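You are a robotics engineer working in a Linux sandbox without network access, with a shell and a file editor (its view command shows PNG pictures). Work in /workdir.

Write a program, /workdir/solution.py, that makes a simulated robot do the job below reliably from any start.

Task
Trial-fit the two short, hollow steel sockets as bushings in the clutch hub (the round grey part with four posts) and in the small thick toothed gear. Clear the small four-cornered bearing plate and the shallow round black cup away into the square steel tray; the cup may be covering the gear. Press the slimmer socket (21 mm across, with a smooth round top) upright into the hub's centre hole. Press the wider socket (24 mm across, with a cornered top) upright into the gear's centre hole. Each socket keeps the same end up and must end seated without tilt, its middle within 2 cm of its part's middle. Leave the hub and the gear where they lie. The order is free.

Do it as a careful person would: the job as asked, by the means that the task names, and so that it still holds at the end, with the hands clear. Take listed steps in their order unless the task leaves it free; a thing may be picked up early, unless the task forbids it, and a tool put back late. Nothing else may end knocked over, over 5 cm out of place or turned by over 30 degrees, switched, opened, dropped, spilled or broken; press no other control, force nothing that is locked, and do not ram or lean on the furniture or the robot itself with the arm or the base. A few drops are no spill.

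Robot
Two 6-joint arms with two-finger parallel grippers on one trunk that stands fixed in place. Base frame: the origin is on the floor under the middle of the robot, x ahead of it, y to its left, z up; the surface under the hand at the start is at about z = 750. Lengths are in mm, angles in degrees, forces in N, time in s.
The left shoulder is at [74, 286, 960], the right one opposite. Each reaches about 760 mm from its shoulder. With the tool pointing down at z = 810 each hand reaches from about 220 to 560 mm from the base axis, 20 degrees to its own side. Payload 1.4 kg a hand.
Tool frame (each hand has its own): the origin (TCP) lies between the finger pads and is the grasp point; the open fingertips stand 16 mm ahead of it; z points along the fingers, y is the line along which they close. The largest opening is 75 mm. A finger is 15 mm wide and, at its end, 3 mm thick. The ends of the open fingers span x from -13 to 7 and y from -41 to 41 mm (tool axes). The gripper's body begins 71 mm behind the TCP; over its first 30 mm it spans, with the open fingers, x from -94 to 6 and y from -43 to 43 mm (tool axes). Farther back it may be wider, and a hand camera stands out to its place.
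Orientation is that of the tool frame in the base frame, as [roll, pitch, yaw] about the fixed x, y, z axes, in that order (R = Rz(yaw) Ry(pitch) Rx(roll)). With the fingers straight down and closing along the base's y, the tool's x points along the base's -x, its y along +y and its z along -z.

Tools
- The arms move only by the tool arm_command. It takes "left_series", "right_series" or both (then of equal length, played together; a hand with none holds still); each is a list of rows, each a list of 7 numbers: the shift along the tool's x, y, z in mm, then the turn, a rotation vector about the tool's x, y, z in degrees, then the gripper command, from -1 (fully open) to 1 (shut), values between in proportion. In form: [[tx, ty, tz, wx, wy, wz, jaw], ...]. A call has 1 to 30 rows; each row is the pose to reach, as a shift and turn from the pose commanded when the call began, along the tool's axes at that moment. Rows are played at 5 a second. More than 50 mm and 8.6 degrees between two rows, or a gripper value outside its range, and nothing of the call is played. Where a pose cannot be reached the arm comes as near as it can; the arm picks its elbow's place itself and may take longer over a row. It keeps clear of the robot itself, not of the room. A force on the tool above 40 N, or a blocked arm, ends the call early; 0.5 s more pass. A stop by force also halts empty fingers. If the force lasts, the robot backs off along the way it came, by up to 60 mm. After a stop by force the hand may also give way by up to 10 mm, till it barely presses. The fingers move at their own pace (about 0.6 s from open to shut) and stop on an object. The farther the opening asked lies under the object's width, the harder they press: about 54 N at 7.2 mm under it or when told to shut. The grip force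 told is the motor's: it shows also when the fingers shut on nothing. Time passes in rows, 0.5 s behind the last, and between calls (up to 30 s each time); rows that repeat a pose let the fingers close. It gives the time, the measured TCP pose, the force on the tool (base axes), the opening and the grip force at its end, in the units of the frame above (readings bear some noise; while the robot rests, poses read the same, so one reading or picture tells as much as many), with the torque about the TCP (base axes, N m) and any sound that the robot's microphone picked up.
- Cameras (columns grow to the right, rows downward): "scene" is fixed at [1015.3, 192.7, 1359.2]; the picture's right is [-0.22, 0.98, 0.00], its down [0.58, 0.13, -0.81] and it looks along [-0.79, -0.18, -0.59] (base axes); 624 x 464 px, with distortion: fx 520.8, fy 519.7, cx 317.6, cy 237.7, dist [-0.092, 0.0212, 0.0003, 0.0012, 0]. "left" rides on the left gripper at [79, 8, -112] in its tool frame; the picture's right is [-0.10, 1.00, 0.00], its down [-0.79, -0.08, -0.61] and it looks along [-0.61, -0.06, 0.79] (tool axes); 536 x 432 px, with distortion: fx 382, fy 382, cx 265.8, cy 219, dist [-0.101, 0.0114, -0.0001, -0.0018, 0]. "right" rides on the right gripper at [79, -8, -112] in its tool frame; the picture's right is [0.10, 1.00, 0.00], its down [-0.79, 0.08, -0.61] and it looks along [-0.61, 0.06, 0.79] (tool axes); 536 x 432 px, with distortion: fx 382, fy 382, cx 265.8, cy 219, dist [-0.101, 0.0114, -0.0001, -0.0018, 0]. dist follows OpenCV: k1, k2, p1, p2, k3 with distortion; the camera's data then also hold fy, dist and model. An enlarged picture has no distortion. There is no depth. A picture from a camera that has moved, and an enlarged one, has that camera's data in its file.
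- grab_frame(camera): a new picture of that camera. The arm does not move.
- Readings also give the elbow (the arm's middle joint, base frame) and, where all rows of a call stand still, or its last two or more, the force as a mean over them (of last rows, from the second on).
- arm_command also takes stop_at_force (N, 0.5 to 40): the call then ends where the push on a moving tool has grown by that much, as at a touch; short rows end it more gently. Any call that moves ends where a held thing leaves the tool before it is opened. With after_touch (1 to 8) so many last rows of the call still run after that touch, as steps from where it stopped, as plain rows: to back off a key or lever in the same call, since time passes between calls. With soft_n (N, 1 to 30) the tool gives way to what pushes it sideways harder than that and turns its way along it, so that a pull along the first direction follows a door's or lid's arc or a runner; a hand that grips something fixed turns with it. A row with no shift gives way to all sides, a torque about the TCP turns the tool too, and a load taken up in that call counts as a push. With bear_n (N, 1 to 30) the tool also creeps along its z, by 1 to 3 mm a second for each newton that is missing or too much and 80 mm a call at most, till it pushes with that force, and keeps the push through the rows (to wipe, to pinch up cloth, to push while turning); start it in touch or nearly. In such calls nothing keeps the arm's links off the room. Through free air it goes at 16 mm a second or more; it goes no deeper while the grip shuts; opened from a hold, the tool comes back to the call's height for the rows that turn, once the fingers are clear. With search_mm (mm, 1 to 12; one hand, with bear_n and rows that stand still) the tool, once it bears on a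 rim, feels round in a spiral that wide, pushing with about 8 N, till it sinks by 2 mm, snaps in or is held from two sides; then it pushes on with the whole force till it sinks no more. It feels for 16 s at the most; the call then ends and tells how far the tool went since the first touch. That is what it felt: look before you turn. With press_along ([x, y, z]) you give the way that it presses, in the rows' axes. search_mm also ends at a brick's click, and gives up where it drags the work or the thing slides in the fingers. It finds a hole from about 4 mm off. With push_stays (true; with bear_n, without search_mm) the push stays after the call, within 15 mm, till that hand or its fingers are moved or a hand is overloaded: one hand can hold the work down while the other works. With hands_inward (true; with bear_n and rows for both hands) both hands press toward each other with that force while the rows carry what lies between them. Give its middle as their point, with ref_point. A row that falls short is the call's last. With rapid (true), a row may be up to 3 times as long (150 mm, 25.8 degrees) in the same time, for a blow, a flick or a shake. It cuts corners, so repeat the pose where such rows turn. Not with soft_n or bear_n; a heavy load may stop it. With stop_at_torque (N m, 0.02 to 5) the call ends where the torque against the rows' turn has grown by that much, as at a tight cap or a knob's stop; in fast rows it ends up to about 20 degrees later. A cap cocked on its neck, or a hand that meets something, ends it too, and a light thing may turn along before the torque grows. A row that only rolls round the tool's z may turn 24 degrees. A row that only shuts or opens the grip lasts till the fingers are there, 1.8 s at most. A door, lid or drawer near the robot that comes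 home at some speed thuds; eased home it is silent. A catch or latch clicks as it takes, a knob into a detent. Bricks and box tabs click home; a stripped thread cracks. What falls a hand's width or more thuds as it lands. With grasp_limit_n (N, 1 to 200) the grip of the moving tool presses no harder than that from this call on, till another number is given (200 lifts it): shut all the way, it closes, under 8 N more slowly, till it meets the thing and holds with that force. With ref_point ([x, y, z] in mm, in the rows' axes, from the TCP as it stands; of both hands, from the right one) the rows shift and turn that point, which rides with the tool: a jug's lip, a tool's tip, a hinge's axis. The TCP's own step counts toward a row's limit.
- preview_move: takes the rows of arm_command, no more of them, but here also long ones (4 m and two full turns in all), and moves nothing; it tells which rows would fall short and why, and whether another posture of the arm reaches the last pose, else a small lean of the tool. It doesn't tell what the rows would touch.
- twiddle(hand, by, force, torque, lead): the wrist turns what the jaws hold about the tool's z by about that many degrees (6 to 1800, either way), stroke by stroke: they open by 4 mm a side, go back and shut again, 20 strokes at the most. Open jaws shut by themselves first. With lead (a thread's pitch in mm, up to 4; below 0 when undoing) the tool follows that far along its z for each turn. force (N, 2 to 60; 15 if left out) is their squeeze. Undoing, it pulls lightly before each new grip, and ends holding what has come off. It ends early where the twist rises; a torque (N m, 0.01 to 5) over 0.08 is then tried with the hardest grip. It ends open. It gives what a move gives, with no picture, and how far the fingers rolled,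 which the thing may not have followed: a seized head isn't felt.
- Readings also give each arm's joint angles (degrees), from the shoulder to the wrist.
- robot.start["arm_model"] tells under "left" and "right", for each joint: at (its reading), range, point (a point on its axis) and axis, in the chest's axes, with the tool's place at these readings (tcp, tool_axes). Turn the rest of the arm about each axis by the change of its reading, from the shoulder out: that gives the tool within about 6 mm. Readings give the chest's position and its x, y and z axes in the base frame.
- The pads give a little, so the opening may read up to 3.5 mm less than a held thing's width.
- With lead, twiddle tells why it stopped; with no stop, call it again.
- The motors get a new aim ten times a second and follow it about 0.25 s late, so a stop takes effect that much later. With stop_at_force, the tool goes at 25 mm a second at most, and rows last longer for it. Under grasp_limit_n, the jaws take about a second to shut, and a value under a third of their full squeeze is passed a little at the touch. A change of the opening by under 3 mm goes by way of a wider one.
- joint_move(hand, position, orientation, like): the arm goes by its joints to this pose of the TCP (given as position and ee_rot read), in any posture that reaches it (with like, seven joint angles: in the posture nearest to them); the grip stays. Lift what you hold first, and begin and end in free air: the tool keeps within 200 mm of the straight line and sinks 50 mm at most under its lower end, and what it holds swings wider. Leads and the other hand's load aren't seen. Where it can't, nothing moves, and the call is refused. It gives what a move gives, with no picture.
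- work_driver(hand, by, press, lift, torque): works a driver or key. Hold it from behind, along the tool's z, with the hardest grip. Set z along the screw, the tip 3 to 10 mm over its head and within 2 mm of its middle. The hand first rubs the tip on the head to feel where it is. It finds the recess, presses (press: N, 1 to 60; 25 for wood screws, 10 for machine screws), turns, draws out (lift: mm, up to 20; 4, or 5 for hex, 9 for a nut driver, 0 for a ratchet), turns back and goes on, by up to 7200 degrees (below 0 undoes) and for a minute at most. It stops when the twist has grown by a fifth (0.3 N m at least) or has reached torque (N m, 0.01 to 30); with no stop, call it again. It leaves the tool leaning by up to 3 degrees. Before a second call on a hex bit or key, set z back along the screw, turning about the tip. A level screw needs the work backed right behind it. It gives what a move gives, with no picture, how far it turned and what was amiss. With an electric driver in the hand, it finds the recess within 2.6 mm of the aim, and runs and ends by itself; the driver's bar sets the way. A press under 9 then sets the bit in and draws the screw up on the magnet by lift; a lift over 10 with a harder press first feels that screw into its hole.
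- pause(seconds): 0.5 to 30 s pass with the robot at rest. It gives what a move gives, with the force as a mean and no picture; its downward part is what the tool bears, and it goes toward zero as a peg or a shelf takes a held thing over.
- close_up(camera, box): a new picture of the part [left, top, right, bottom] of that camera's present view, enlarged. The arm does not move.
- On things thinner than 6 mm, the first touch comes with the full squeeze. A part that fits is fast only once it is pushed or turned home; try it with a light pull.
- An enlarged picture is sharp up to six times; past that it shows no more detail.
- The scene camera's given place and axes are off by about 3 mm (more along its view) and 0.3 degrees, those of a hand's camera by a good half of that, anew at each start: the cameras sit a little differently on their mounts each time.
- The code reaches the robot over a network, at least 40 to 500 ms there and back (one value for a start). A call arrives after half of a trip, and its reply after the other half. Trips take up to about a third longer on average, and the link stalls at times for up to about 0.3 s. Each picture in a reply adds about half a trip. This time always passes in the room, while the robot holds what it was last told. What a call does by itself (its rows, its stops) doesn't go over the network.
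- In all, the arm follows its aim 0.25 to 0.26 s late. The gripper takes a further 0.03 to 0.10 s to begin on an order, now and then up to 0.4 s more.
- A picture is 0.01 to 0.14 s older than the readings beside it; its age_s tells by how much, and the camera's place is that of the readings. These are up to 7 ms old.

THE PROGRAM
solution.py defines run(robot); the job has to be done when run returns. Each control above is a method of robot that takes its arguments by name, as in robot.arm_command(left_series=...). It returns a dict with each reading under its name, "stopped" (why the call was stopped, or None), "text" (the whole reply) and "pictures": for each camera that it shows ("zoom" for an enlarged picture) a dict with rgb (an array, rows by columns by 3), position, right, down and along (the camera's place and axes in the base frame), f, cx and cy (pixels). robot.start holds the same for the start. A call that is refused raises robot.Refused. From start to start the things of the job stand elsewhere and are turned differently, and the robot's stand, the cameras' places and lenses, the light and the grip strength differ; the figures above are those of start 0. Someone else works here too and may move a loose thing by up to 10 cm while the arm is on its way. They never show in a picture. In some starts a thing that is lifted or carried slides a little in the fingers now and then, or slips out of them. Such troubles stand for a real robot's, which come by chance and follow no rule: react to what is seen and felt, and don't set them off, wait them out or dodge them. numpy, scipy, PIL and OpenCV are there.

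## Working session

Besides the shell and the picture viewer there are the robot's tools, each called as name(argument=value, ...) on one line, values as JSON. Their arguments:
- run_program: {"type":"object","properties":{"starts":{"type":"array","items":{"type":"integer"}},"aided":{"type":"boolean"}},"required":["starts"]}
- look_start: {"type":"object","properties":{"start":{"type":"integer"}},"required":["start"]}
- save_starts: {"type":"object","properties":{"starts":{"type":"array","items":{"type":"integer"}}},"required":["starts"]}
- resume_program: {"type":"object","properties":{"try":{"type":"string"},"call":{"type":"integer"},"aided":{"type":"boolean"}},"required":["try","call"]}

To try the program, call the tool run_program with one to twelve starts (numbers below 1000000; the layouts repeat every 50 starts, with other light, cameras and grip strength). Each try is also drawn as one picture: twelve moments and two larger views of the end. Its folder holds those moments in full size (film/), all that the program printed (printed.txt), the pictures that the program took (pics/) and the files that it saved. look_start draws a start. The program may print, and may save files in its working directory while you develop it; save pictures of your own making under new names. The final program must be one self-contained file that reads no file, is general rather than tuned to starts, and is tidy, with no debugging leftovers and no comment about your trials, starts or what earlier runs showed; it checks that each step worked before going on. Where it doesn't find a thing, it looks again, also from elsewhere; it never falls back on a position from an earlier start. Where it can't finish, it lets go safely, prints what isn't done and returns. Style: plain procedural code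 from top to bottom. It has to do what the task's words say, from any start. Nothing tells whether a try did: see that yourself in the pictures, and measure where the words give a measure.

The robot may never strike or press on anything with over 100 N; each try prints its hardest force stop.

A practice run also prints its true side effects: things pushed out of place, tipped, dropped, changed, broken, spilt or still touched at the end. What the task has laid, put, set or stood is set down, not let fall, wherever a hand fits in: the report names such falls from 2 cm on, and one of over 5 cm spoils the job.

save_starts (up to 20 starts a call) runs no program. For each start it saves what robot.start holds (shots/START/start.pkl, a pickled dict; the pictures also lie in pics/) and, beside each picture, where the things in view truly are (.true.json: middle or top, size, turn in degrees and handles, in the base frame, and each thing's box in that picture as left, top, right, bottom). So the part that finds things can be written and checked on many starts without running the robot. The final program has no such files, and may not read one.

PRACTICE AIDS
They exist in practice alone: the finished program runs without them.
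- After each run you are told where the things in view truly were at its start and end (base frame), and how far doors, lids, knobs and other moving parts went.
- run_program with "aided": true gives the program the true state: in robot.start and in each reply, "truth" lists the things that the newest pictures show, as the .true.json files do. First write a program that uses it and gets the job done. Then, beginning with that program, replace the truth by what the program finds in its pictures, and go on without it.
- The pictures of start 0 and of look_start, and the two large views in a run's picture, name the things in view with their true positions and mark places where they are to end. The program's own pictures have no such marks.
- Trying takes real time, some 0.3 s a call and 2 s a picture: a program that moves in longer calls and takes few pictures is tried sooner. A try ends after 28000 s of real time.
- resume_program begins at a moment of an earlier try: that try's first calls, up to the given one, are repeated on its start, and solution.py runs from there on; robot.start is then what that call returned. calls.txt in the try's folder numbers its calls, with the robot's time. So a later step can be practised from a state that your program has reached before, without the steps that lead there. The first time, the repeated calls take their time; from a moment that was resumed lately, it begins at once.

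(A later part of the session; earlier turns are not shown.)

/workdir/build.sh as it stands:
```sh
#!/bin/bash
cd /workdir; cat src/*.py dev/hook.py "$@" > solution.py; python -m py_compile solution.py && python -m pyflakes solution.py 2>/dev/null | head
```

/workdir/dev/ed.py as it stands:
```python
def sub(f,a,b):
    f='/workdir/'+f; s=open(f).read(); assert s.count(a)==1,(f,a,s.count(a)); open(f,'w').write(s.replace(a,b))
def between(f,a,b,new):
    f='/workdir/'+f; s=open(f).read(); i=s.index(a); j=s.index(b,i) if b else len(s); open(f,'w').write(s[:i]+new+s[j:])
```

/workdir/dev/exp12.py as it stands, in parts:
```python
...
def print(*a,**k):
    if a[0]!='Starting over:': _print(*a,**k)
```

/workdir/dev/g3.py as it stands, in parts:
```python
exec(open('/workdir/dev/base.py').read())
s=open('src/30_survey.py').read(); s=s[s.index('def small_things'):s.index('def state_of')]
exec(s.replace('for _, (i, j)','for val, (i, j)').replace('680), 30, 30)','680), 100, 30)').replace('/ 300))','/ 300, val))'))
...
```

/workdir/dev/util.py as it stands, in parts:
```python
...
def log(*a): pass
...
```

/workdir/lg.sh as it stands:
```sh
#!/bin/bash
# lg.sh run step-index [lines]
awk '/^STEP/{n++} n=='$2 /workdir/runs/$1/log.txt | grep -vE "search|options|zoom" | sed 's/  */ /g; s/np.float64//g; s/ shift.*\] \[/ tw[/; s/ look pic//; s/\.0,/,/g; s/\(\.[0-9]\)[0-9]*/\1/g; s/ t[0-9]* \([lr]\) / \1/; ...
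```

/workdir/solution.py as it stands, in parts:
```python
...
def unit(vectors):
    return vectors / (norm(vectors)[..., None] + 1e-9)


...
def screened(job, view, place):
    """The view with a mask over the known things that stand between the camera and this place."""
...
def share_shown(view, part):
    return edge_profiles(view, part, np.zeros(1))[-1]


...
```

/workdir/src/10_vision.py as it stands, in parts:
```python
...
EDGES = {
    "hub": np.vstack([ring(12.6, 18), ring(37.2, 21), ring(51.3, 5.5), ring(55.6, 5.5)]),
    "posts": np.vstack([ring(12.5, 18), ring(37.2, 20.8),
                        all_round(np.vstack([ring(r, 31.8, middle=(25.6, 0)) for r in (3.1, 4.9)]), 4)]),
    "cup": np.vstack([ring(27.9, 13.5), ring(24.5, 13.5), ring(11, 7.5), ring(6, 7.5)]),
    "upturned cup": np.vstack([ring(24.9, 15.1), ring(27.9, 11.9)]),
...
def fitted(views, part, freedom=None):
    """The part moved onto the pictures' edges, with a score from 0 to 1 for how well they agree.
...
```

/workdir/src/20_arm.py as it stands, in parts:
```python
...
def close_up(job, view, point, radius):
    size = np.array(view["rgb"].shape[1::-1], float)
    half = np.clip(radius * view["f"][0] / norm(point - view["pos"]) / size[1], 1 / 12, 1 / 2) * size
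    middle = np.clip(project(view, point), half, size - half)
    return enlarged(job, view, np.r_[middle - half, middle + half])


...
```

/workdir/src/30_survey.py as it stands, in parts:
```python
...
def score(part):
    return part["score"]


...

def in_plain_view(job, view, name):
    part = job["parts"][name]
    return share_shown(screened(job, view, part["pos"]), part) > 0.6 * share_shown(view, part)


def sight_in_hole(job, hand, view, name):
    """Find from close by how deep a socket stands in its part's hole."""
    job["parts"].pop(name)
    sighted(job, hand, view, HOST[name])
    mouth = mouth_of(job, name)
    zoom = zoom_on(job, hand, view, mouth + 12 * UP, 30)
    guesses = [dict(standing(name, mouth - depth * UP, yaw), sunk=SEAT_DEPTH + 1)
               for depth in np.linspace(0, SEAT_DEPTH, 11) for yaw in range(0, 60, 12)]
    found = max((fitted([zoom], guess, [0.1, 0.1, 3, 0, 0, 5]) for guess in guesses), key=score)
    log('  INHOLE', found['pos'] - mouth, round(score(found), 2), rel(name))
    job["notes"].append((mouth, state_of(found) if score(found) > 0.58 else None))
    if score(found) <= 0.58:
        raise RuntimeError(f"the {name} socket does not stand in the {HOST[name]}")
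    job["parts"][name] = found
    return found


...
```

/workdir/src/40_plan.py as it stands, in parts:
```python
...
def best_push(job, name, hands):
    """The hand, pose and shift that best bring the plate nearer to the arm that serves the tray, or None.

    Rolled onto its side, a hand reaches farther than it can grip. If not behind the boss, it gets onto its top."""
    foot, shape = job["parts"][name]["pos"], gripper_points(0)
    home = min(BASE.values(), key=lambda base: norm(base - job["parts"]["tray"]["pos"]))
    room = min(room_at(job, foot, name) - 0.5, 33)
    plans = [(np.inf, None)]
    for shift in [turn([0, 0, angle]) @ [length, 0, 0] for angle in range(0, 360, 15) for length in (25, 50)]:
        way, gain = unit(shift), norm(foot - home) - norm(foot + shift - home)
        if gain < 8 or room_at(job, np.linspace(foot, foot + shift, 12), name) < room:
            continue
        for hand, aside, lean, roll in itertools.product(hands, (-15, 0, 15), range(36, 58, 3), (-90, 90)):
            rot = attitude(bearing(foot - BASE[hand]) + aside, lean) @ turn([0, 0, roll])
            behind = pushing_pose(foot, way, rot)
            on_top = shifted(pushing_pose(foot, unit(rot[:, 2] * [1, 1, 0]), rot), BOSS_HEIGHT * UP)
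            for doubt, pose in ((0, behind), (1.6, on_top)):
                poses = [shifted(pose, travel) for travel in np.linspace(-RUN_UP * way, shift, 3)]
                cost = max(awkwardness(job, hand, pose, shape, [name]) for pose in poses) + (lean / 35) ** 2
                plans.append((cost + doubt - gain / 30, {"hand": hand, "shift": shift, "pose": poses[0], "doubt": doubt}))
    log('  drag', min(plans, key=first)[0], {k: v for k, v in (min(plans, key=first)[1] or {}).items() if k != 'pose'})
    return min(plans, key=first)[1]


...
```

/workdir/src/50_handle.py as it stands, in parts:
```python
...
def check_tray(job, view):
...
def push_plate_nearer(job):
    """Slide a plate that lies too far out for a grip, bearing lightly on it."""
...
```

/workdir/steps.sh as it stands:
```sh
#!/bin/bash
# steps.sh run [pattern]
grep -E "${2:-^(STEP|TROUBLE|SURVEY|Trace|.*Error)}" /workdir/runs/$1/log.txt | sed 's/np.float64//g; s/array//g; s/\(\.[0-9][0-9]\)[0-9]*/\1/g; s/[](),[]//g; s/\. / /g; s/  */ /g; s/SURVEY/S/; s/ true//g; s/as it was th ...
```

```bash
cd /workdir && cat > /tmp/e.py <<'E'
exec(open('/workdir/dev/ed.py').read())
f='src/50_handle.py'
between(f,'def check_tray(','def push_plate_nearer(','''def check_tray(job, view):
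    """Make sure that pieces of the tray's rim, lengthwise and crosswise, show where they should beside the arm."""
    tray = job["parts"]["tray"]
    views = [view, close_up(job, job["scene"], tray["pos"], 230)]
    seen = np.array([score(fitted([view], dict(tray, edges=piece), [1, 1, 0, 0, 0, 0])) > 0.9
                     for view in views for piece in np.split(EDGES["tray"], 20)])
    log('  check_tray', seen.sum(), seen.reshape(-1, 2, 5).sum((0, 2)))
    if seen.sum() < 10 or not seen.reshape(-1, 2, 5).any((0, 2)).all():
        raise RuntimeError("the tray is not where it was")


''')
E
python /tmp/e.py; ./build.sh dev/exp13.py
```

```text
(no output)
```

run_program(starts=[14,18,7,28,11,22], aided=true)

```text
start 14: the program ran to its end; ended at 608 s after 294 calls; force stops 0; side effects: none; picture: runs/042_start14/film.png
truly, at the start (base frame, mm): clutch lifter plate middle [600.0, -31.0, 756.0], turned -90.0 degrees; steel soaking tray middle [375.0, 146.0, 770.0], turned -1.0 degrees; socket middle [359.0, -37.0, 764.0], turned -141.0 degrees; clutch hub middle [510.0, -20.0, 766.0], turned -90.0 degrees; oil spinner cup middle [410.0, -160.0, 772.0], turned -90.0 degrees; socket middle [383.0, -333.0, 764.0], turned 105.0 degrees; primary drive gear middle [410.0, -160.0, 757.0], turned -90.0 degrees; wire brush middle [315.0, -520.0, 770.0], turned 88.0 degrees; used clutch spring middle [638.0, -157.0, 762.0], turned -123.0 degrees; used clutch spring middle [648.0, -141.0, 762.0], turned -123.0 degrees; low round stool middle [616.0, 303.0, 833.0], turned -90.0 degrees; blue plastic scraper middle [424.0, -494.0, 761.0], turned 85.0 degrees; used clutch spring middle [658.0, -125.0, 762.0], turned -123.0 degrees;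 used clutch spring middle [690.0, -127.0, 770.0], turned -90.0 degrees; black side panel middle [703.0, -199.0, 762.0], turned -90.0 degrees; clutch flange bolt middle [717.0, -216.0, 757.0], turned 75.0 degrees
truly, at the end (base frame, mm): clutch lifter plate middle [411.0, 182.0, 760.0], turned -47.0 degrees; steel soaking tray middle [375.0, 146.0, 770.0], turned -1.0 degrees; socket middle [359.0, -37.0, 764.0], turned -141.0 degrees; clutch hub middle [510.0, -20.0, 766.0], turned -90.0 degrees; oil spinner cup middle [326.0, 110.0, 761.0], turned 41.0 degrees; socket middle [383.0, -333.0, 764.0], turned 105.0 degrees; primary drive gear middle [410.0, -160.0, 757.0], turned -90.0 degrees; wire brush middle [315.0, -520.0, 770.0], turned 88.0 degrees; blue plastic scraper middle [424.0, -494.0, 761.0], turned 85.0 degrees; oily grey rag middle [340.0, -800.0, 758.0], its own corners [[401.0, -723.0, 751.0], [435.0, -812.0, 751.0], [311.0, -906.0, 751.0], [251.0, -789.0, 749.0]], 72% lying open
All done.
real 996 s, cpu 243, calls 294, pics 209

start 18: the program ran to its end; ended at 837 s after 474 calls; force stops 0; side effects: socket tipped; picture: runs/042_start18/film.png
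truly, at the start (base frame, mm): clutch lifter plate middle [650.0, 69.0, 756.0], turned -90.0 degrees; steel soaking tray middle [384.0, 276.0, 770.0], turned 15.0 degrees; socket middle [428.0, 29.0, 764.0], turned 17.0 degrees; clutch hub middle [535.0, 94.0, 766.0], turned -85.0 degrees; oil spinner cup middle [460.0, -60.0, 772.0], turned -90.0 degrees; socket middle [448.0, -252.0, 764.0], turned 127.0 degrees; primary drive gear middle [460.0, -60.0, 757.0], turned -90.0 degrees; wire brush middle [365.0, -420.0, 770.0], turned 88.0 degrees
truly, at the end (base frame, mm): clutch lifter plate middle [426.0, 252.0, 760.0], turned -77.0 degrees; steel soaking tray middle [384.0, 276.0, 770.0], turned 15.0 degrees; socket middle [400.0, 35.0, 759.0], turned 73.0 degrees; clutch hub middle [535.0, 94.0, 766.0], turned -85.0 degrees; oil spinner cup middle [348.0, 268.0, 761.0], turned -18.0 degrees; socket middle [448.0, -252.0, 764.0], turned 127.0 degrees; primary drive gear middle [460.0, -60.0, 757.0], turned -90.0 degrees; wire brush middle [365.0, -420.0, 770.0], turned 88.0 degrees; oily grey rag middle [390.0, -700.0, 758.0], its own corners [[451.0, -623.0, 751.0], [485.0, -712.0, 751.0], [361.0, -806.0, 751.0], [301.0, -689.0, 749.0]], 72% lying open
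All done.
real 1297 s, cpu 355, calls 474, pics 338

start 7: the program ran to its end; ended at 740 s after 304 calls; force stops 0; side effects: none; picture: runs/042_start7/film.png
truly, at the start (base frame, mm): clutch lifter plate middle [637.0, 196.0, 756.0], turned -93.0 degrees; steel soaking tray middle [499.0, 249.0, 770.0], turned -90.0 degrees; socket middle [349.0, 199.0, 764.0], turned -142.0 degrees; clutch hub middle [560.0, 80.0, 766.0], turned -90.0 degrees; oil spinner cup middle [460.0, -60.0, 772.0], turned -90.0 degrees; socket middle [538.0, -130.0, 764.0], turned -48.0 degrees; primary drive gear middle [460.0, -60.0, 757.0], turned -90.0 degrees; wire brush middle [365.0, -420.0, 770.0], turned 88.0 degrees; low round stool middle [666.0, 403.0, 833.0], turned -90.0 degrees; small nut middle [704.0, 243.0, 752.0], turned -80.0 degrees
truly, at the end (base frame, mm): clutch lifter plate middle [595.0, 183.0, 777.0], turned -72.0 degrees; steel soaking tray middle [499.0, 249.0, 770.0], turned -90.0 degrees; socket middle [349.0, 199.0, 764.0], turned -142.0 degrees; clutch hub middle [560.0, 80.0, 766.0], turned -90.0 degrees; oil spinner cup middle [460.0, 250.0, 761.0], turned -52.0 degrees; socket middle [538.0, -130.0, 764.0], turned -48.0 degrees; primary drive gear middle [460.0, -60.0, 757.0], turned -90.0 degrees; wire brush middle [365.0, -420.0, 770.0], turned 88.0 degrees; oily grey rag middle [390.0, -700.0, 758.0], its own corners [[451.0, -623.0, 751.0], [485.0, -712.0, 751.0], [361.0, -806.0, 751.0], [301.0, -689.0, 749.0]], 72% lying open; blue plastic scraper middle [474.0, -394.0, 761.0], turned 85.0 degrees
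Not done: plate
real 1117 s, cpu 356, calls 304, pics 232

start 28: the program ran to its end; ended at 846 s after 435 calls; force stops 0; side effects: none; picture: runs/042_start28/film.png
truly, at the start (base frame, mm): clutch lifter plate middle [650.0, 19.0, 756.0], turned -90.0 degrees; steel soaking tray middle [417.0, 263.0, 770.0], turned 122.0 degrees; socket middle [428.0, 82.0, 764.0], turned 139.0 degrees; clutch hub middle [560.0, 30.0, 766.0], turned -90.0 degrees; oil spinner cup middle [460.0, -110.0, 772.0], turned -90.0 degrees; socket middle [432.0, -171.0, 764.0], turned 139.0 degrees; primary drive gear middle [460.0, -110.0, 757.0], turned -90.0 degrees; wire brush middle [365.0, -470.0, 770.0], turned 88.0 degrees; used clutch spring middle [688.0, -107.0, 762.0], turned -123.0 degrees; used clutch spring middle [698.0, -91.0, 762.0], turned -123.0 degrees; used clutch spring middle [708.0, -75.0, 762.0], turned -123.0 degrees; blue plastic scraper middle [474.0, -444.0, 761.0], turned 85.0 degrees
truly, at the end (base frame, mm): clutch lifter plate middle [450.0, 282.0, 760.0], turned -105.0 degrees; steel soaking tray middle [417.0, 263.0, 770.0], turned 122.0 degrees; socket middle [428.0, 82.0, 764.0], turned 139.0 degrees; clutch hub middle [557.0, 30.0, 766.0], turned -89.0 degrees; oil spinner cup middle [383.0, 244.0, 761.0], turned -23.0 degrees; socket middle [432.0, -171.0, 764.0], turned 139.0 degrees; primary drive gear middle [460.0, -110.0, 757.0], turned -90.0 degrees; wire brush middle [365.0, -470.0, 770.0], turned 88.0 degrees; oily grey rag middle [390.0, -750.0, 758.0], its own corners [[451.0, -673.0, 751.0], [485.0, -762.0, 751.0], [361.0, -856.0, 751.0], [301.0, -739.0, 749.0]], 72% lying open; blue plastic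 scraper middle [474.0, -444.0, 761.0], turned 85.0 degrees
All done.
real 1169 s, cpu 274, calls 435, pics 289

start 11: the program ran to its end; ended at 614 s after 341 calls; force stops 0; side effects: none; picture: runs/042_start11/film.png
truly, at the start (base frame, mm): clutch lifter plate middle [650.0, 69.0, 756.0], turned -90.0 degrees; steel soaking tray middle [421.0, 309.0, 770.0], turned -147.0 degrees; socket middle [400.0, -66.0, 764.0], turned -111.0 degrees; clutch hub middle [433.0, 96.0, 766.0], turned -169.0 degrees; oil spinner cup middle [460.0, -60.0, 772.0], turned -90.0 degrees; socket middle [536.0, -199.0, 764.0], turned -123.0 degrees; primary drive gear middle [460.0, -60.0, 757.0], turned -90.0 degrees; wire brush middle [365.0, -420.0, 770.0], turned 88.0 degrees
truly, at the end (base frame, mm): clutch lifter plate middle [472.0, 299.0, 760.0], turned -71.0 degrees; steel soaking tray middle [421.0, 309.0, 770.0], turned -147.0 degrees; socket middle [400.0, -66.0, 764.0], turned -111.0 degrees; clutch hub middle [433.0, 96.0, 766.0], turned -169.0 degrees; oil spinner cup middle [388.0, 290.0, 761.0], turned -64.0 degrees; socket middle [536.0, -199.0, 764.0], turned -123.0 degrees; primary drive gear middle [460.0, -60.0, 757.0], turned -90.0 degrees; wire brush middle [365.0, -420.0, 770.0], turned 88.0 degrees; oily grey rag middle [390.0, -700.0, 758.0], its own corners [[451.0, -623.0, 751.0], [485.0, -712.0, 751.0], [361.0, -806.0, 751.0], [301.0, -689.0, 749.0]], 72% lying open; blue plastic scraper middle [474.0, -394.0, 761.0], turned 85.0 degrees
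All done.
real 986 s, cpu 216, calls 341, pics 225

start 22: the program ran to its end; ended at 557 s after 328 calls; force stops 0; side effects: none; picture: runs/042_start22/film.png
truly, at the start (base frame, mm): clutch lifter plate middle [600.0, 69.0, 756.0], turned -90.0 degrees; steel soaking tray middle [449.0, 249.0, 770.0], turned -90.0 degrees; socket middle [274.0, 165.0, 764.0], turned 9.0 degrees; clutch hub middle [429.0, 58.0, 766.0], turned -94.0 degrees; oil spinner cup middle [410.0, -60.0, 772.0], turned -90.0 degrees; socket middle [286.0, -255.0, 764.0], turned -12.0 degrees; primary drive gear middle [410.0, -60.0, 757.0], turned -90.0 degrees; wire brush middle [315.0, -420.0, 770.0], turned 88.0 degrees; blue plastic scraper middle [424.0, -394.0, 761.0], turned 85.0 degrees; used clutch spring middle [638.0, -57.0, 762.0], turned -123.0 degrees; used clutch spring middle [648.0, -41.0, 762.0], turned -123.0 degrees; small nut middle [654.0, 243.0, 752.0], turned -80.0 degrees; used clutch spring middle [658.0, -25.0, 762.0], turned -123.0 degrees; low round stool middle [616.0, 403.0, 833.0], turned -90.0 degrees
truly, at the end (base frame, mm): clutch lifter plate middle [485.0, 214.0, 760.0], turned -69.0 degrees; steel soaking tray middle [450.0, 249.0, 770.0], turned -90.0 degrees; socket middle [274.0, 165.0, 764.0], turned 9.0 degrees; clutch hub middle [429.0, 58.0, 766.0], turned -94.0 degrees; oil spinner cup middle [414.0, 224.0, 761.0], turned -54.0 degrees; socket middle [286.0, -255.0, 764.0], turned -12.0 degrees; primary drive gear middle [410.0, -60.0, 757.0], turned -90.0 degrees; oily grey rag middle [340.0, -700.0, 758.0], its own corners [[401.0, -623.0, 751.0], [435.0, -712.0, 751.0], [311.0, -806.0, 751.0],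 [251.0, -689.0, 749.0]], 72% lying open; wire brush middle [315.0, -420.0, 770.0], turned 88.0 degrees; blue plastic scraper middle [424.0, -394.0, 761.0], turned 85.0 degrees; long cover bolt middle [335.0, -890.0, 758.0], turned 166.0 degrees
All done.
real 973 s, cpu 235, calls 328, pics 216
```

```bash
cd /workdir && ./build.sh; for s in 14 18 7 28 11 22; do echo == $s; ./steps.sh 042_start$s; done; grep -E "plan plate|drag plate" runs/042_start7/log.txt | cut -c1-100 | tail -12
```

```text
== 14
S cup 410 -160 772 0 seen 413 -165 772 0;S plate 600 -31 756 0 seen 602 -34 756 0;
* cup;TROUBLE test drop;S cup 380 14 757 0 seen 381 11 757 0;S plate 600 -31 756 0 seen 602 -34 756 0;
* cup;TROUBLE the cup is not there;S cup 318 10 757 0 seen 320 6 757 0;S plate 600 -31 756 0 seen 602 -34 756 0;
* cup;TROUBLE test drop;S plate 600 -31 756 0 seen 603 -34 756 0;
* plate;TROUBLE test drop;S plate 515 63 759 5 seen 518 61 756 0;
* plate;TROUBLE test drop;S plate 491 81 756 0 seen 492 78 756 0;
* plate;
== 18
S cup 460 -60 772 0 seen 458 -56 772 0;S plate 650 69 756 0 seen 649 74 756 0;
* cup;TROUBLE test drop;S cup 429 30 767 23 seen 427 34 757 0;S plate 650 69 756 0 seen 649 74 756 0;
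* cup;TROUBLE test drop;S cup 422 151 757 0 seen 421 156 757 0;S plate 650 69 756 0 seen 649 74 756 0;
* cup;TROUBLE the left arm was stopped: stopped in row 11 left hand: the held thing left the tool; the commanded pos;S cup 417 144 757 0 seen 415 149 757 0;S plate 650 69 756 0 seen 649 74 756 0;
* cup;S plate 650 69 756 0 seen 649 74 756 0;
* plate;TROUBLE test drop;S plate 652 67 756 0 seen 651 72 756 0;
* plate;TROUBLE test drop;S plate 656 63 756 0 seen 655 67 756 0;
* plate;
== 7
S cup 460 -60 772 0 seen 456 -60 772 0;S plate 637 196 756 0 seen 634 194 756 0;
* cup;TROUBLE test drop;S cup 463 92 757 0 seen 460 92 757 0;S plate 637 196 756 0 seen 634 194 756 0;
* cup;TROUBLE test drop;S cup 461 94 757 0 seen 458 93 757 0;S plate 637 196 756 0 seen 634 194 756 0;
* cup;S plate 637 196 756 0 seen 634 194 756 0;
* plate;TROUBLE test drop;S plate 595 183 777 71 seen None;
== 28
S cup 460 -110 772 0 seen 463 -111 772 0;S plate 650 19 756 0 seen 653 17 756 0;
* cup;TROUBLE test drop;S cup 447 -14 757 0 seen 450 -15 757 0;S plate 650 19 756 0 seen 653 17 756 0;
* cup;TROUBLE test drop;S cup 437 24 757 0 seen 440 23 757 0;S plate 650 19 756 0 seen 653 17 756 0;
* cup;S plate 650 19 756 0 seen 653 17 756 0;
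* plate;TROUBLE test drop;S plate 655 27 756 0 seen 658 25 756 0;
* plate;TROUBLE the plate has moved;S plate 655 27 756 0 seen 658 25 756 0;
* plate;TROUBLE test drop;S plate 652 27 756 0 seen 655 25 756 0;
* plate;TROUBLE the left arm was stopped: stopped in row 10 left hand: the held thing left the tool; the commanded pos;S plate 648 30 756 0 seen 650 28 756 0;
* plate;
== 11
S cup 460 -60 772 0 seen 460 -61 772 0;S plate 650 69 756 0 seen 649 68 756 0;
* cup;TROUBLE test drop;S cup 438 163 768 25 seen 435 163 757 0;S plate 650 69 756 0 seen 649 68 756 0;
* cup;TROUBLE test drop;S cup 439 159 768 27 seen 438 159 763 0;S plate 650 69 756 0 seen 649 68 756 0;
* cup;S plate 650 69 756 0 seen 649 68 756 0;
* plate;TROUBLE test drop;S plate 596 131 756 0 seen 596 130 756 0;
* plate;TROUBLE test drop;S plate 578 156 756 0 seen 577 155 756 0;
* plate;
== 22
S cup 410 -60 772 0 seen 414 -58 772 0;S plate 600 69 756 0 seen 605 71 756 0;
* cup;TROUBLE test drop;S plate 600 69 756 0 seen 605 71 756 0;
* plate;TROUBLE the plate is not there;S plate 582 -1 756 0 seen 587 -0 756 0;
* plate;TROUBLE the fingers did not get round the plate;S plate 582 -1 756 0 seen 587 -0 756 0;
* plate;TROUBLE the left arm was stopped: stopped in row 11 left hand: the held thing left the tool; the commanded pos;S plate 577 1 756 0 seen 581 2 756 0;
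* plate;TROUBLE test drop;S plate 561 26 756 0 seen 566 27 756 0;
* plate;
  plan plate 0.48986111128245946 ['left', np.float64(-10.5), 30]
  plan plate 0.48986111128245946 ['left', np.float64(-10.5), 30]
```

```bash
cd /workdir && ./lg.sh 042_start22 3 32; ./lg.sh 042_start22 4 30; ./lg.sh 042_start28 5 24
```

```text
STEP plate
 plan plate 0.6 ['left' (-29.7) 33]
 #122 l23 [296.7 155.9 1011.8] F [-3.8 3.4 -2.7] gap 74.9 
 88 l 484 tool [ 302.3 165.5 1011.8] [-33.2 -0.7 0.8] tw[ 2.5 1.1 -4. ]
 #124 l22 [575.1 -11.5 881.4] F [-5.2 3.5 -0.5] gap 74.9 
 89 l 33 tool [585.4 -9.5 874.8] [-30.4 -28.3 0.2] tw[ 7.2 1.1 -3.8]
 plan plate 0.3 ['left' (-29.7) 27]
 #126 l5 [572.1 3 841.2] F [7.3 -4.4 -0.2] gap 74.9 
 90 l 90 tool [575.9 10.7 831.6] [-29.1 -30. -0.6] tw[ 3.3 0.6 -3.7]
 #128 l14 [580.3 -4.5 817.9] F [-6.4 4.2 0.5] gap 45.9 
 #129 l11 [579.1 -5.9 811.9] F [-2 1.8 1.8] gap 45.9 
 91 l 87 tool [583.4 5.4 803.4] [-29.2 -27.3 -0.3] tw[ 3. 0.5 -3.8]
 #131 l13 [578.5 -7.9 811.4] F [-6.3 5.1 -0.3] gap 45.9 
 92 l 88 tool [583. 3.7 803. ] [-29.6 -27. -0.2] tw[ 3.1 0.5 -3.8]
 sighted plate [587.1 -0.1 750. ] [ 0.3 -0.1 0. ] [0. 0.] 0.7 yaw 46.3 0
 #134 l14 [575.9 -9.6 781.1] F [-0.3 0.9 2.3] gap 45.9 
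 #135 l11 [576.7 -8.8 779.7] F [0.9 -0.3 1.7] gap 45.9 
 #136 l11 [579.9 -9.3 783.5] F [-7.6 5.1 0.4] gap 45.9 
 94 l 67 tool [583.7 0.1 775.2] [-29.9 -27.4 0.1] tw[ 3.1 0.6 -3.8]
 #138 l10 [581.6 -8.9 789.5] F [-2.4 0.5 0.3] gap 45.9 
 #139 l11 [579 -7.6 779.7] F [6.6 -5.2 1.2] gap 45.9 
 95 l 75 tool [582.4 1.2 771.2] [-29.9 -27.6 0.1] tw[ 3.1 0.6 -3.8]
 #141 l10 [578 -6.7 779.0] F [-8 3.5 2.1] gap 45.9 
 #142 l10 [577.5 -5.9 779.9] F [2.7 -2.5 0.1] gap 45.9 
 #143 l10 [578.9 -4.6 780.9] F [-6.3 3.1 0.3] gap 45.9 
 96 l 72 tool [582.1 4.2 772.5] [-29.6 -26.7 -0.1] tw[ 3.1 0.6 -3.9]
 #145 l10 [578.8 -5.5 780.0] F [5.6 -4.1 0.1] gap 45.9 
 97 l 69 tool [582.2 4.1 771.4] [-29.6 -26.7 -0.1] tw[ 3.1 0.6 -3.8]
 #147 l11 [578.8 -5.8 780.0] F [0.8 -0.2 -0.1] gap 45.9 
 #148 l11 [578.7 -5.2 780.8] F [-0.7 0.5 0.6] gap 45.9 
 #149 l11 [579.8 -7.3 780.4] F [-7.8 4.5 0.3] gap 45.9 
 98 l 67 tool [584.5 3.7 772.4] [-29.4 -27.1 -0. ] tw[ 3.1 0.7 -3.8]
STEP plate
 plan plate 0.8 ['left' (-53.7) 33]
 #175 l22 [304.8 168 1013.9] F [-4 3.6 -3.5] gap 74.9 
 120 l 518 tool [ 309.9 177.4 1014.3] [-30.5 -1. 1.4] tw[ 2.5 1. -3.9]
 #177 l26 [575.4 -7.1 876.3] F [-2.1 0.5 1.1] gap 74.9 
 121 l 71 tool [579.5 0.4 867.2] [-53.5 -31.6 -1.3] tw[ 3.6 0.7 -3.8]
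 plan plate 0.7 ['left' (-53.7) 33]
 #179 l7 [578.9 -2.7 848.9] F [10.1 -5.7 0.6] gap 74.9 
 122 l 80 tool [582.9 4.2 839.2] [-53.8 -32.8 -0. ] tw[ 3.5 0.6 -3.8]
 #181 l9 [579.9 -2.3 818.5] F [-1.1 0 1.3] gap 45.9 
 #182 l5 [579.2 -1.8 810.9] F [0.1 -0.1 2.2] gap 45.9 
 123 l 100 tool [584.8 6.6 801.9] [-53.5 -33.1 0.1] tw[ 3.3 0.6 -3.8]
 sighted plate [587.2 -0.2 750. ] [ 0.3 -0.2 0. ] [0. 0.] 0.7 yaw 42.8 0
 #185 l8 [577.4 -3.7 780.4] F [-1.2 0.4 0.7] gap 45.9 
 125 l 83 tool [584. 6.2 771.6] [-53.5 -33.1 -0. ] tw[ 3.4 0.6 -3.9]
 #187 l5 [577.4 -3.9 780.4] F [-5 2.3 0.8] gap 45.9 
 #188 l5 [577.2 -4.5 780.8] F [-6.4 3.2 0.5] gap 45.9 
 126 l 82 tool [584.2 5.9 771.8] [-53.7 -33.1 0.1] tw[ 3.3 0.6 -3.9]
 #190 l5 [576.9 -7.4 782.3] F [-11.6 6.2 1.2] gap 45.9 
 #191 l5 [577.5 -5 780.7] F [1 -0.1 -0.2] gap 45.9 
 127 l 80 tool [582.7 3.4 771. ] [-53.6 -33.1 0.1] tw[ 3.4 0.5 -3.9]
 #193 l5 [576.4 -4.2 780.8] F [-0.1 0.8 -0.7] gap 45.9 
 #194 l5 [579.1 -4.8 786.0] F [-6.5 2.7 1.1] gap 45.9 
 #195 l5 [579.8 -3.7 783.8] F [-0.8 -0.3 2.6] gap 45.9 
 128 l 83 tool [584.6 3.6 775. ] [-53.8 -33.3 0.2] tw[ 3.3 0.6 -3.8]
 #197 l5 [578.7 -3.2 781.0] F [-0.6 0.1 1.2] gap 45.9 
 129 l 80 tool [583.8 4.2 772.1] [-53.7 -33.1 0.1] tw[ 3.3 0.5 -3.9]
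 sighted plate [587.6 -0.8 750. ] [ 0.4 -0.6 0. ] [0. 0.] 0.7 yaw 42.7 0
 #200 l3 [579 -2.9 780.2] F [2 -1 2.1] gap 29.4 
 TRUE plate [583 -2 756.0] -89.0 0 [750 763.0]
STEP plate
 plan plate 2.3 ['left' (-36.7) 48]
 #250 l21 [319.5 194.2 1013.7] F [-2.7 1.2 -2.0] gap 75.1 
 163 l 527 tool [ 322.6 191.5 1013.2] [-24.8 -5.3 0.5] tw[-1.6 -0.2 -1.4]
 #252 l27 [648.8 35.1 864.8] F [-7.5 2.4 1.1] gap 75.1 
 164 l 120 tool [649.1 31.4 865.8] [-36.5 -46.3 0.2] tw[-0.9 0.1 -1.8]
 plan plate 2.3 ['left' (-36.7) 48]
 #254 l6 [653.7 32.7 842.9] F [0.3 -0.2 1.5] gap 75.1 
 165 l 130 tool [654.6 27.8 844.5] [-37.3 -47.6 1.1] tw[-0.3 0.8 -2. ]
 #256 l10 [651.1 33.2 797.6] F [-1.1 -0.8 2.0] gap 45.9 
 166 l 71 tool [651.7 30. 799. ] [-36.2 -48.4 -1.1] tw[-0.9 0.1 -1.8]
 sighted plate [659.1 23.1 750. ] [ 1.4 -2. 0. ] [0. 0.] 0.6 yaw 51.1 0
 #259 l8 [653.1 30.7 768.6] F [-5 3.3 0.9] gap 45.9 
 168 l None tool [653.7 27.5 770. ] [-36.5 -48.2 -0.5] tw[-0.9 0.1 -1.8]
 sighted plate [653.5 19.9 750. ] [-5.6 -3.2 0. ] [0. 0.] 0.6 yaw 26.7 0
TROUBLE the plate has moved
 #262 l15 [651.9 30.8 829.0] F [-0.1 0 -2.2] gap 45.9 
 #263 l30 [308.4 424 1014.8] F [0.8 -0.2 -0.4] gap 75.1 
 #264 l10 [132.7 569.7 1004.8] F [-1.9 -7 -3.0] gap 75.1 
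SURVEY plate [655 27 756] 0 seen (array([658. 25. 756.]) 0)
```

```bash
cd /workdir && ./lg.sh 042_start22 4 60 | tail -n +29 | head -12; echo; ./lg.sh 042_start28 7 60 | tail -n +10 | head -20; echo; ./lg.sh 042_start18 3 60 | tail -n +10| head -20; grep -c "held thing left" runs/0{30,39,40,41}_*/printed.txt | grep -v ":0"
```

```text
 #200 l3 [579 -2.9 780.2] F [2 -1 2.1] gap 29.4 
 TRUE plate [583 -2 756.0] -89.0 0 [750 763.0]
 131 l 81 tool [583.9 4.5 771.4] [-53.7 -32.9 0.1] tw[ 3.3 0.6 -3.8]
 #202 l12 [577.4 -2.2 819.8] F [0.2 0.4 0.0] gap 0.0 STOP the held thing left the tool
 TRUE plate [577 1 756.0] -89.0 0 [750 762.0]
TROUBLE the left arm was stopped: stopped in row 11 (left hand): the held thing left the tool
 #203 l11 [577.3 -2.3 846.2] F [-2.3 0.7 -2.0] gap 0.0 
 #204 l30 [286.4 463.2 1012.9] F [4.8 2.3 1.4] gap 74.9 
 #205 l8 [132.2 571.5 1004.1] F [0.3 3.4 1.6] gap 74.9 
SURVEY plate [577 1 756] 0 seen (array([581. 2. 756.]) 0)

 #348 l10 [649 30.8 799.9] F [5.8 -3.5 1.3] gap 45.9 
 231 l 78 tool [649.1 27.5 800.7] [-24.8 -47.7 0.2] tw[-0.8 0. -1.8]
 sighted plate [658. 24.6 750. ] [ 3.3 -0.5 0. ] [0. 0.] 0.6 yaw 49.4 0
 #351 l8 [650.7 30.8 768.4] F [-6.1 1.7 1.4] gap 45.9 
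 #352 l5 [654.4 29.9 771.0] F [-2.3 0.2 0.9] gap 45.9 
 #353 l5 [651.7 29.9 768.8] F [5.8 -2.9 -0.7] gap 45.9 
 233 l None tool [651.7 26.7 769.6] [-24.8 -48. -0. ] tw[-0.8 0. -1.8]
 #355 l3 [651.7 29.7 768.9] F [2.6 -1.5 -0.2] gap 30.5 
 TRUE plate [653 28 756.0] -86.0 0 [750 762.0]
 234 l None tool [651.7 26.5 769.7] [-24.9 -48.1 -0.1] tw[-0.8 0. -1.8]
 #357 l11 [649 31.6 804.0] F [0.4 -0.5 0.1] gap 0.0 STOP the held thing left the tool
 TRUE plate [648 30 756.0] -87.0 0 [750 762.0]
 TRUE hub [558 30 766.0] -89.0 0 [750 782.0]
TROUBLE the left arm was stopped: stopped in row 10 (left hand): the held thing left the tool
 #358 l9 [648 32.1 831.8] F [1.3 -0.4 -2.3] gap 0.0 
 #359 l30 [316.3 409.3 1014.3] F [-0.9 0.4 -0.8] gap 74.5 
 #360 l11 [132.7 569.7 1005.6] F [1.4 0.4 2.5] gap 74.5 
SURVEY plate [648 30 756] 0 seen (array([650. 28. 756.]) 0)

 #239 l9 [421 148.5 804.0] F [1.6 -0.8 1.6] gap 74.8 
 180 l 177 tool [419.3 155.8 804.2] [-45.9 -6.1 0. ] tw[ 0.8 0.2 -1.6]
 sighted cup [420.9 155.3 750. ] [ 0.2 -0.3 0. ] [0. 0.] 0.8 yaw 0.0 0.5
 #242 l9 [421.5 148.9 771.3] F [1.3 -1.6 1.9] gap 74.8 
 182 l 71 tool [419.7 156.5 771.2] [-46. -6.2 0.1] tw[ 0.8 0.1 -1.7]
 sighted cup [420.8 155. 750. ] [-0.1 -0.3 0. ] [0. 0.] 0.8 yaw 0.0 0.5
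 #245 l3 [421.1 149.2 770.2] F [-1 0.8 2.7] gap 54.8 
 TRUE cup [422 150 757.0] -69.0 0 [750 765.0]
 TRUE cup [422 151 757.0] -69.0 0 [750 765.0]
 184 l 62 tool [419.3 156.8 770.2] [-45.9 -6.1 0.1] tw[ 0.7 0. -1.8]
 #247 l11 [419.8 149.2 816.0] F [-0.3 -0.6 1.0] gap 0.0 STOP the held thing left the tool
 TRUE cup [417 144 757.0] -60.0 0 [750 765.0]
TROUBLE the left arm was stopped: stopped in row 11 (left hand): the held thing left the tool
 #248 l7 [418.8 149.7 838.0] F [-0.3 -0.7 -2.2] gap 0.0 
 #249 l30 [132.9 570.6 1012.8] F [0.5 0.2 0.6] gap 75.1 
SURVEY cup [417 144 757] 0 seen (array([415. 149. 757.]) 0)
SURVEY plate [650 69 756] 0 seen (array([649. 74. 756.]) 0)
runs/030_start34/printed.txt:1
runs/030_start36/printed.txt:1
runs/039_start139/printed.txt:1
runs/039_start50/printed.txt:1
runs/039_start55/printed.txt:1
runs/040_start62/printed.txt:1
runs/041_start64/printed.txt:1
```

```bash
cd /workdir && cat > /tmp/e.py <<'E'
exec(open('/workdir/dev/ed.py').read())
f='src/30_survey.py'
between(f,'def in_plain_view(','def sight_in_hole(','''def in_plain_view(job, view, name):
    """Whether the camera looks down on the part steeply enough, and other things hide little of it."""
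    part = job["parts"][name]
    steep = unit(view["pos"] - part["pos"])[2] > 0.33
    return steep and share_shown(screened(job, view, part["pos"]), part) > 0.6 * share_shown(view, part)


''')
sub('src/40_plan.py',', "doubt": doubt}','}')
E
python /tmp/e.py
cat > src/00_head.py <<'E'
"""Clear the cup and the plate into the tray, and press the two sockets into the gear and the hub.

Parts are found by fitting models of their edges to enlarged pictures. All places are kept in the scene camera's
frame: a hand learns where it truly is by matching the bench's grain in its own picture to the scene camera's.
The bench is surveyed anew after every step, and a step that has not worked is begun again from what is seen.

A pose is a dict with "pos" (mm) and "rot" (a rotation matrix); parts and camera views are poses with more entries.
The dict job holds the robot, its last reading, the known parts and the state of each hand.
"""
E
cat > final.sh <<'E'
#!/bin/bash
cd /workdir; cat src/*.py | grep -vE '^\s*log\(' > solution.py; python -m py_compile solution.py && python -m pyflakes solution.py 2>/dev/null | head
E
chmod +x final.sh; ./final.sh; wc solution.py; awk 'length>120{print FILENAME": "FNR": "length": "$0}' src/*.py | grep -vE ": +log\(" ; python - <<'E'
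import ast,re
s=open('/workdir/solution.py').read(); t=ast.parse(s)
names=[n.name for n in t.body if isinstance(n,ast.FunctionDef)]+[x.id for n in t.body if isinstance(n,ast.Assign) for tt in n.targets for x in ast.walk(tt) if isinstance(x,ast.Name)]
print([n for n in names if len(re.findall(r'\b'+n+r'\b',s))<2])
# forward references
pos={}
for n in t.body:
    if isinstance(n,ast.FunctionDef): pos[n.name]=n.lineno
    if isinstance(n,ast.Assign):
        for tt in n.targets:
            for x in ast.walk(tt):
                if isinstance(x,ast.Name): pos[x.id]=n.lineno
for n in t.body:
    if isinstance(n,ast.FunctionDef):
        loc={x.id for x in ast.walk(n) if isinstance(x,ast.Name) and isinstance(x.ctx,ast.Store)}|{a.arg for a in ast.walk(n) if isinstance(a,ast.arg)}
        f={x.id for x in ast.walk(n) if isinstance(x,ast.Name) and x.id not in loc and pos.get(x.id,0)>n.lineno}
        if f: print(n.name,'->',f)
        if loc&set(pos): print('   shadow',n.name,loc&set(pos))
E
```

```text
 1736 10957 83563 solution.py
src/10_vision.py: 232: 127:     view = next(filter(None, (aligned(shifted(guess, rise * UP), chart, searches) for rise, searches in GRAIN_SEARCHES)), None)
src/10_vision.py: 243: 121:     return np.c_[middle[0] + radius * np.cos(a), middle[1] + radius * np.sin(a), 0 * a + z, -np.sin(a), np.cos(a), 0 * a]
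src/10_vision.py: 273: 123:     "upturned plate": all_round(np.vstack([line([26.5, -17, 12.2], [26.5, 17, 12.2], 30), ring(3.2, 12.2, middle=(18, 18)),
src/10_vision.py: 300: 126:             [resting(kind, spot, yaw, tilt, roll) for yaw in range(0, 360, 8) for tilt in (80, 90) for roll in (30, 90, 150)],
src/20_arm.py: 260: 123:             arm["lead"] = np.where(dragged, 0.9 * np.sign(lead) * JOINT_SLACK, arm["lead"].clip(-JOINT_SLACK, JOINT_SLACK))
src/20_arm.py: 295: 122:     """Bring the tool to a true pose, checking by the hand's camera, unless it lands on something. Gives the last view."""
src/30_survey.py: 45: 127:     rough = overlaid(view, [nudged(standing(kind, place, yaw), slope) for yaw in YAWS.get(kind, [0])[::2] for slope in slopes])
src/30_survey.py: 83: 122:     return stitched([enlarged(job, view, [x, y, x + tile[0], y + tile[1]]) for x in corners[:, 0] for y in corners[:, 1]])
src/30_survey.py: 182: 125:     """Choose the likeliest places for the sockets from all views so far. One not seen on the bench is sought in its hole."""
src/30_survey.py: 206: 122:     floor = TABLE + (TRAY_FLOOR if in_tray(job, name) else MOUTH["wide"] * (name == "cup" and "gear" not in job["parts"]))
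src/30_survey.py: 219: 124:     fits = [(score(fit), name, fit) for name in names if name not in parts for fit in find(large, name, expected.get(name))]
src/40_plan.py: 189: 125:                 worst = max(awkwardness(job, hand, grip_pose(name, spot, heading, lean, 4), shape, [name]) for lean in LEANS)
src/50_handle.py: 97: 121:     start, goal = (shifted(pose, (TABLE - placed(pose, load)[:, 2].min()) * UP) for pose in (true_pose(job, hand), goal))
src/70_run.py: 16: 122:     if name in SOCKETS and norm(foot_of(job, hand) - mouth_of(job, name) + 8 * UP) < 14 and not lift_off(job, hand, name):
src/70_run.py: 48: 125:         ready = [name for name in undone if tries[name] < MOST_TRIES and {name, HOST.get(name, "tray")} <= set(job["parts"])]
[]
   shadow grain_matches {'search'}
   shadow aligned {'search'}
hull -> {'SOLIDS'}
supported -> {'clearance'}
survey -> {'let_go'}
sight_in_hole -> {'sighted'}
```

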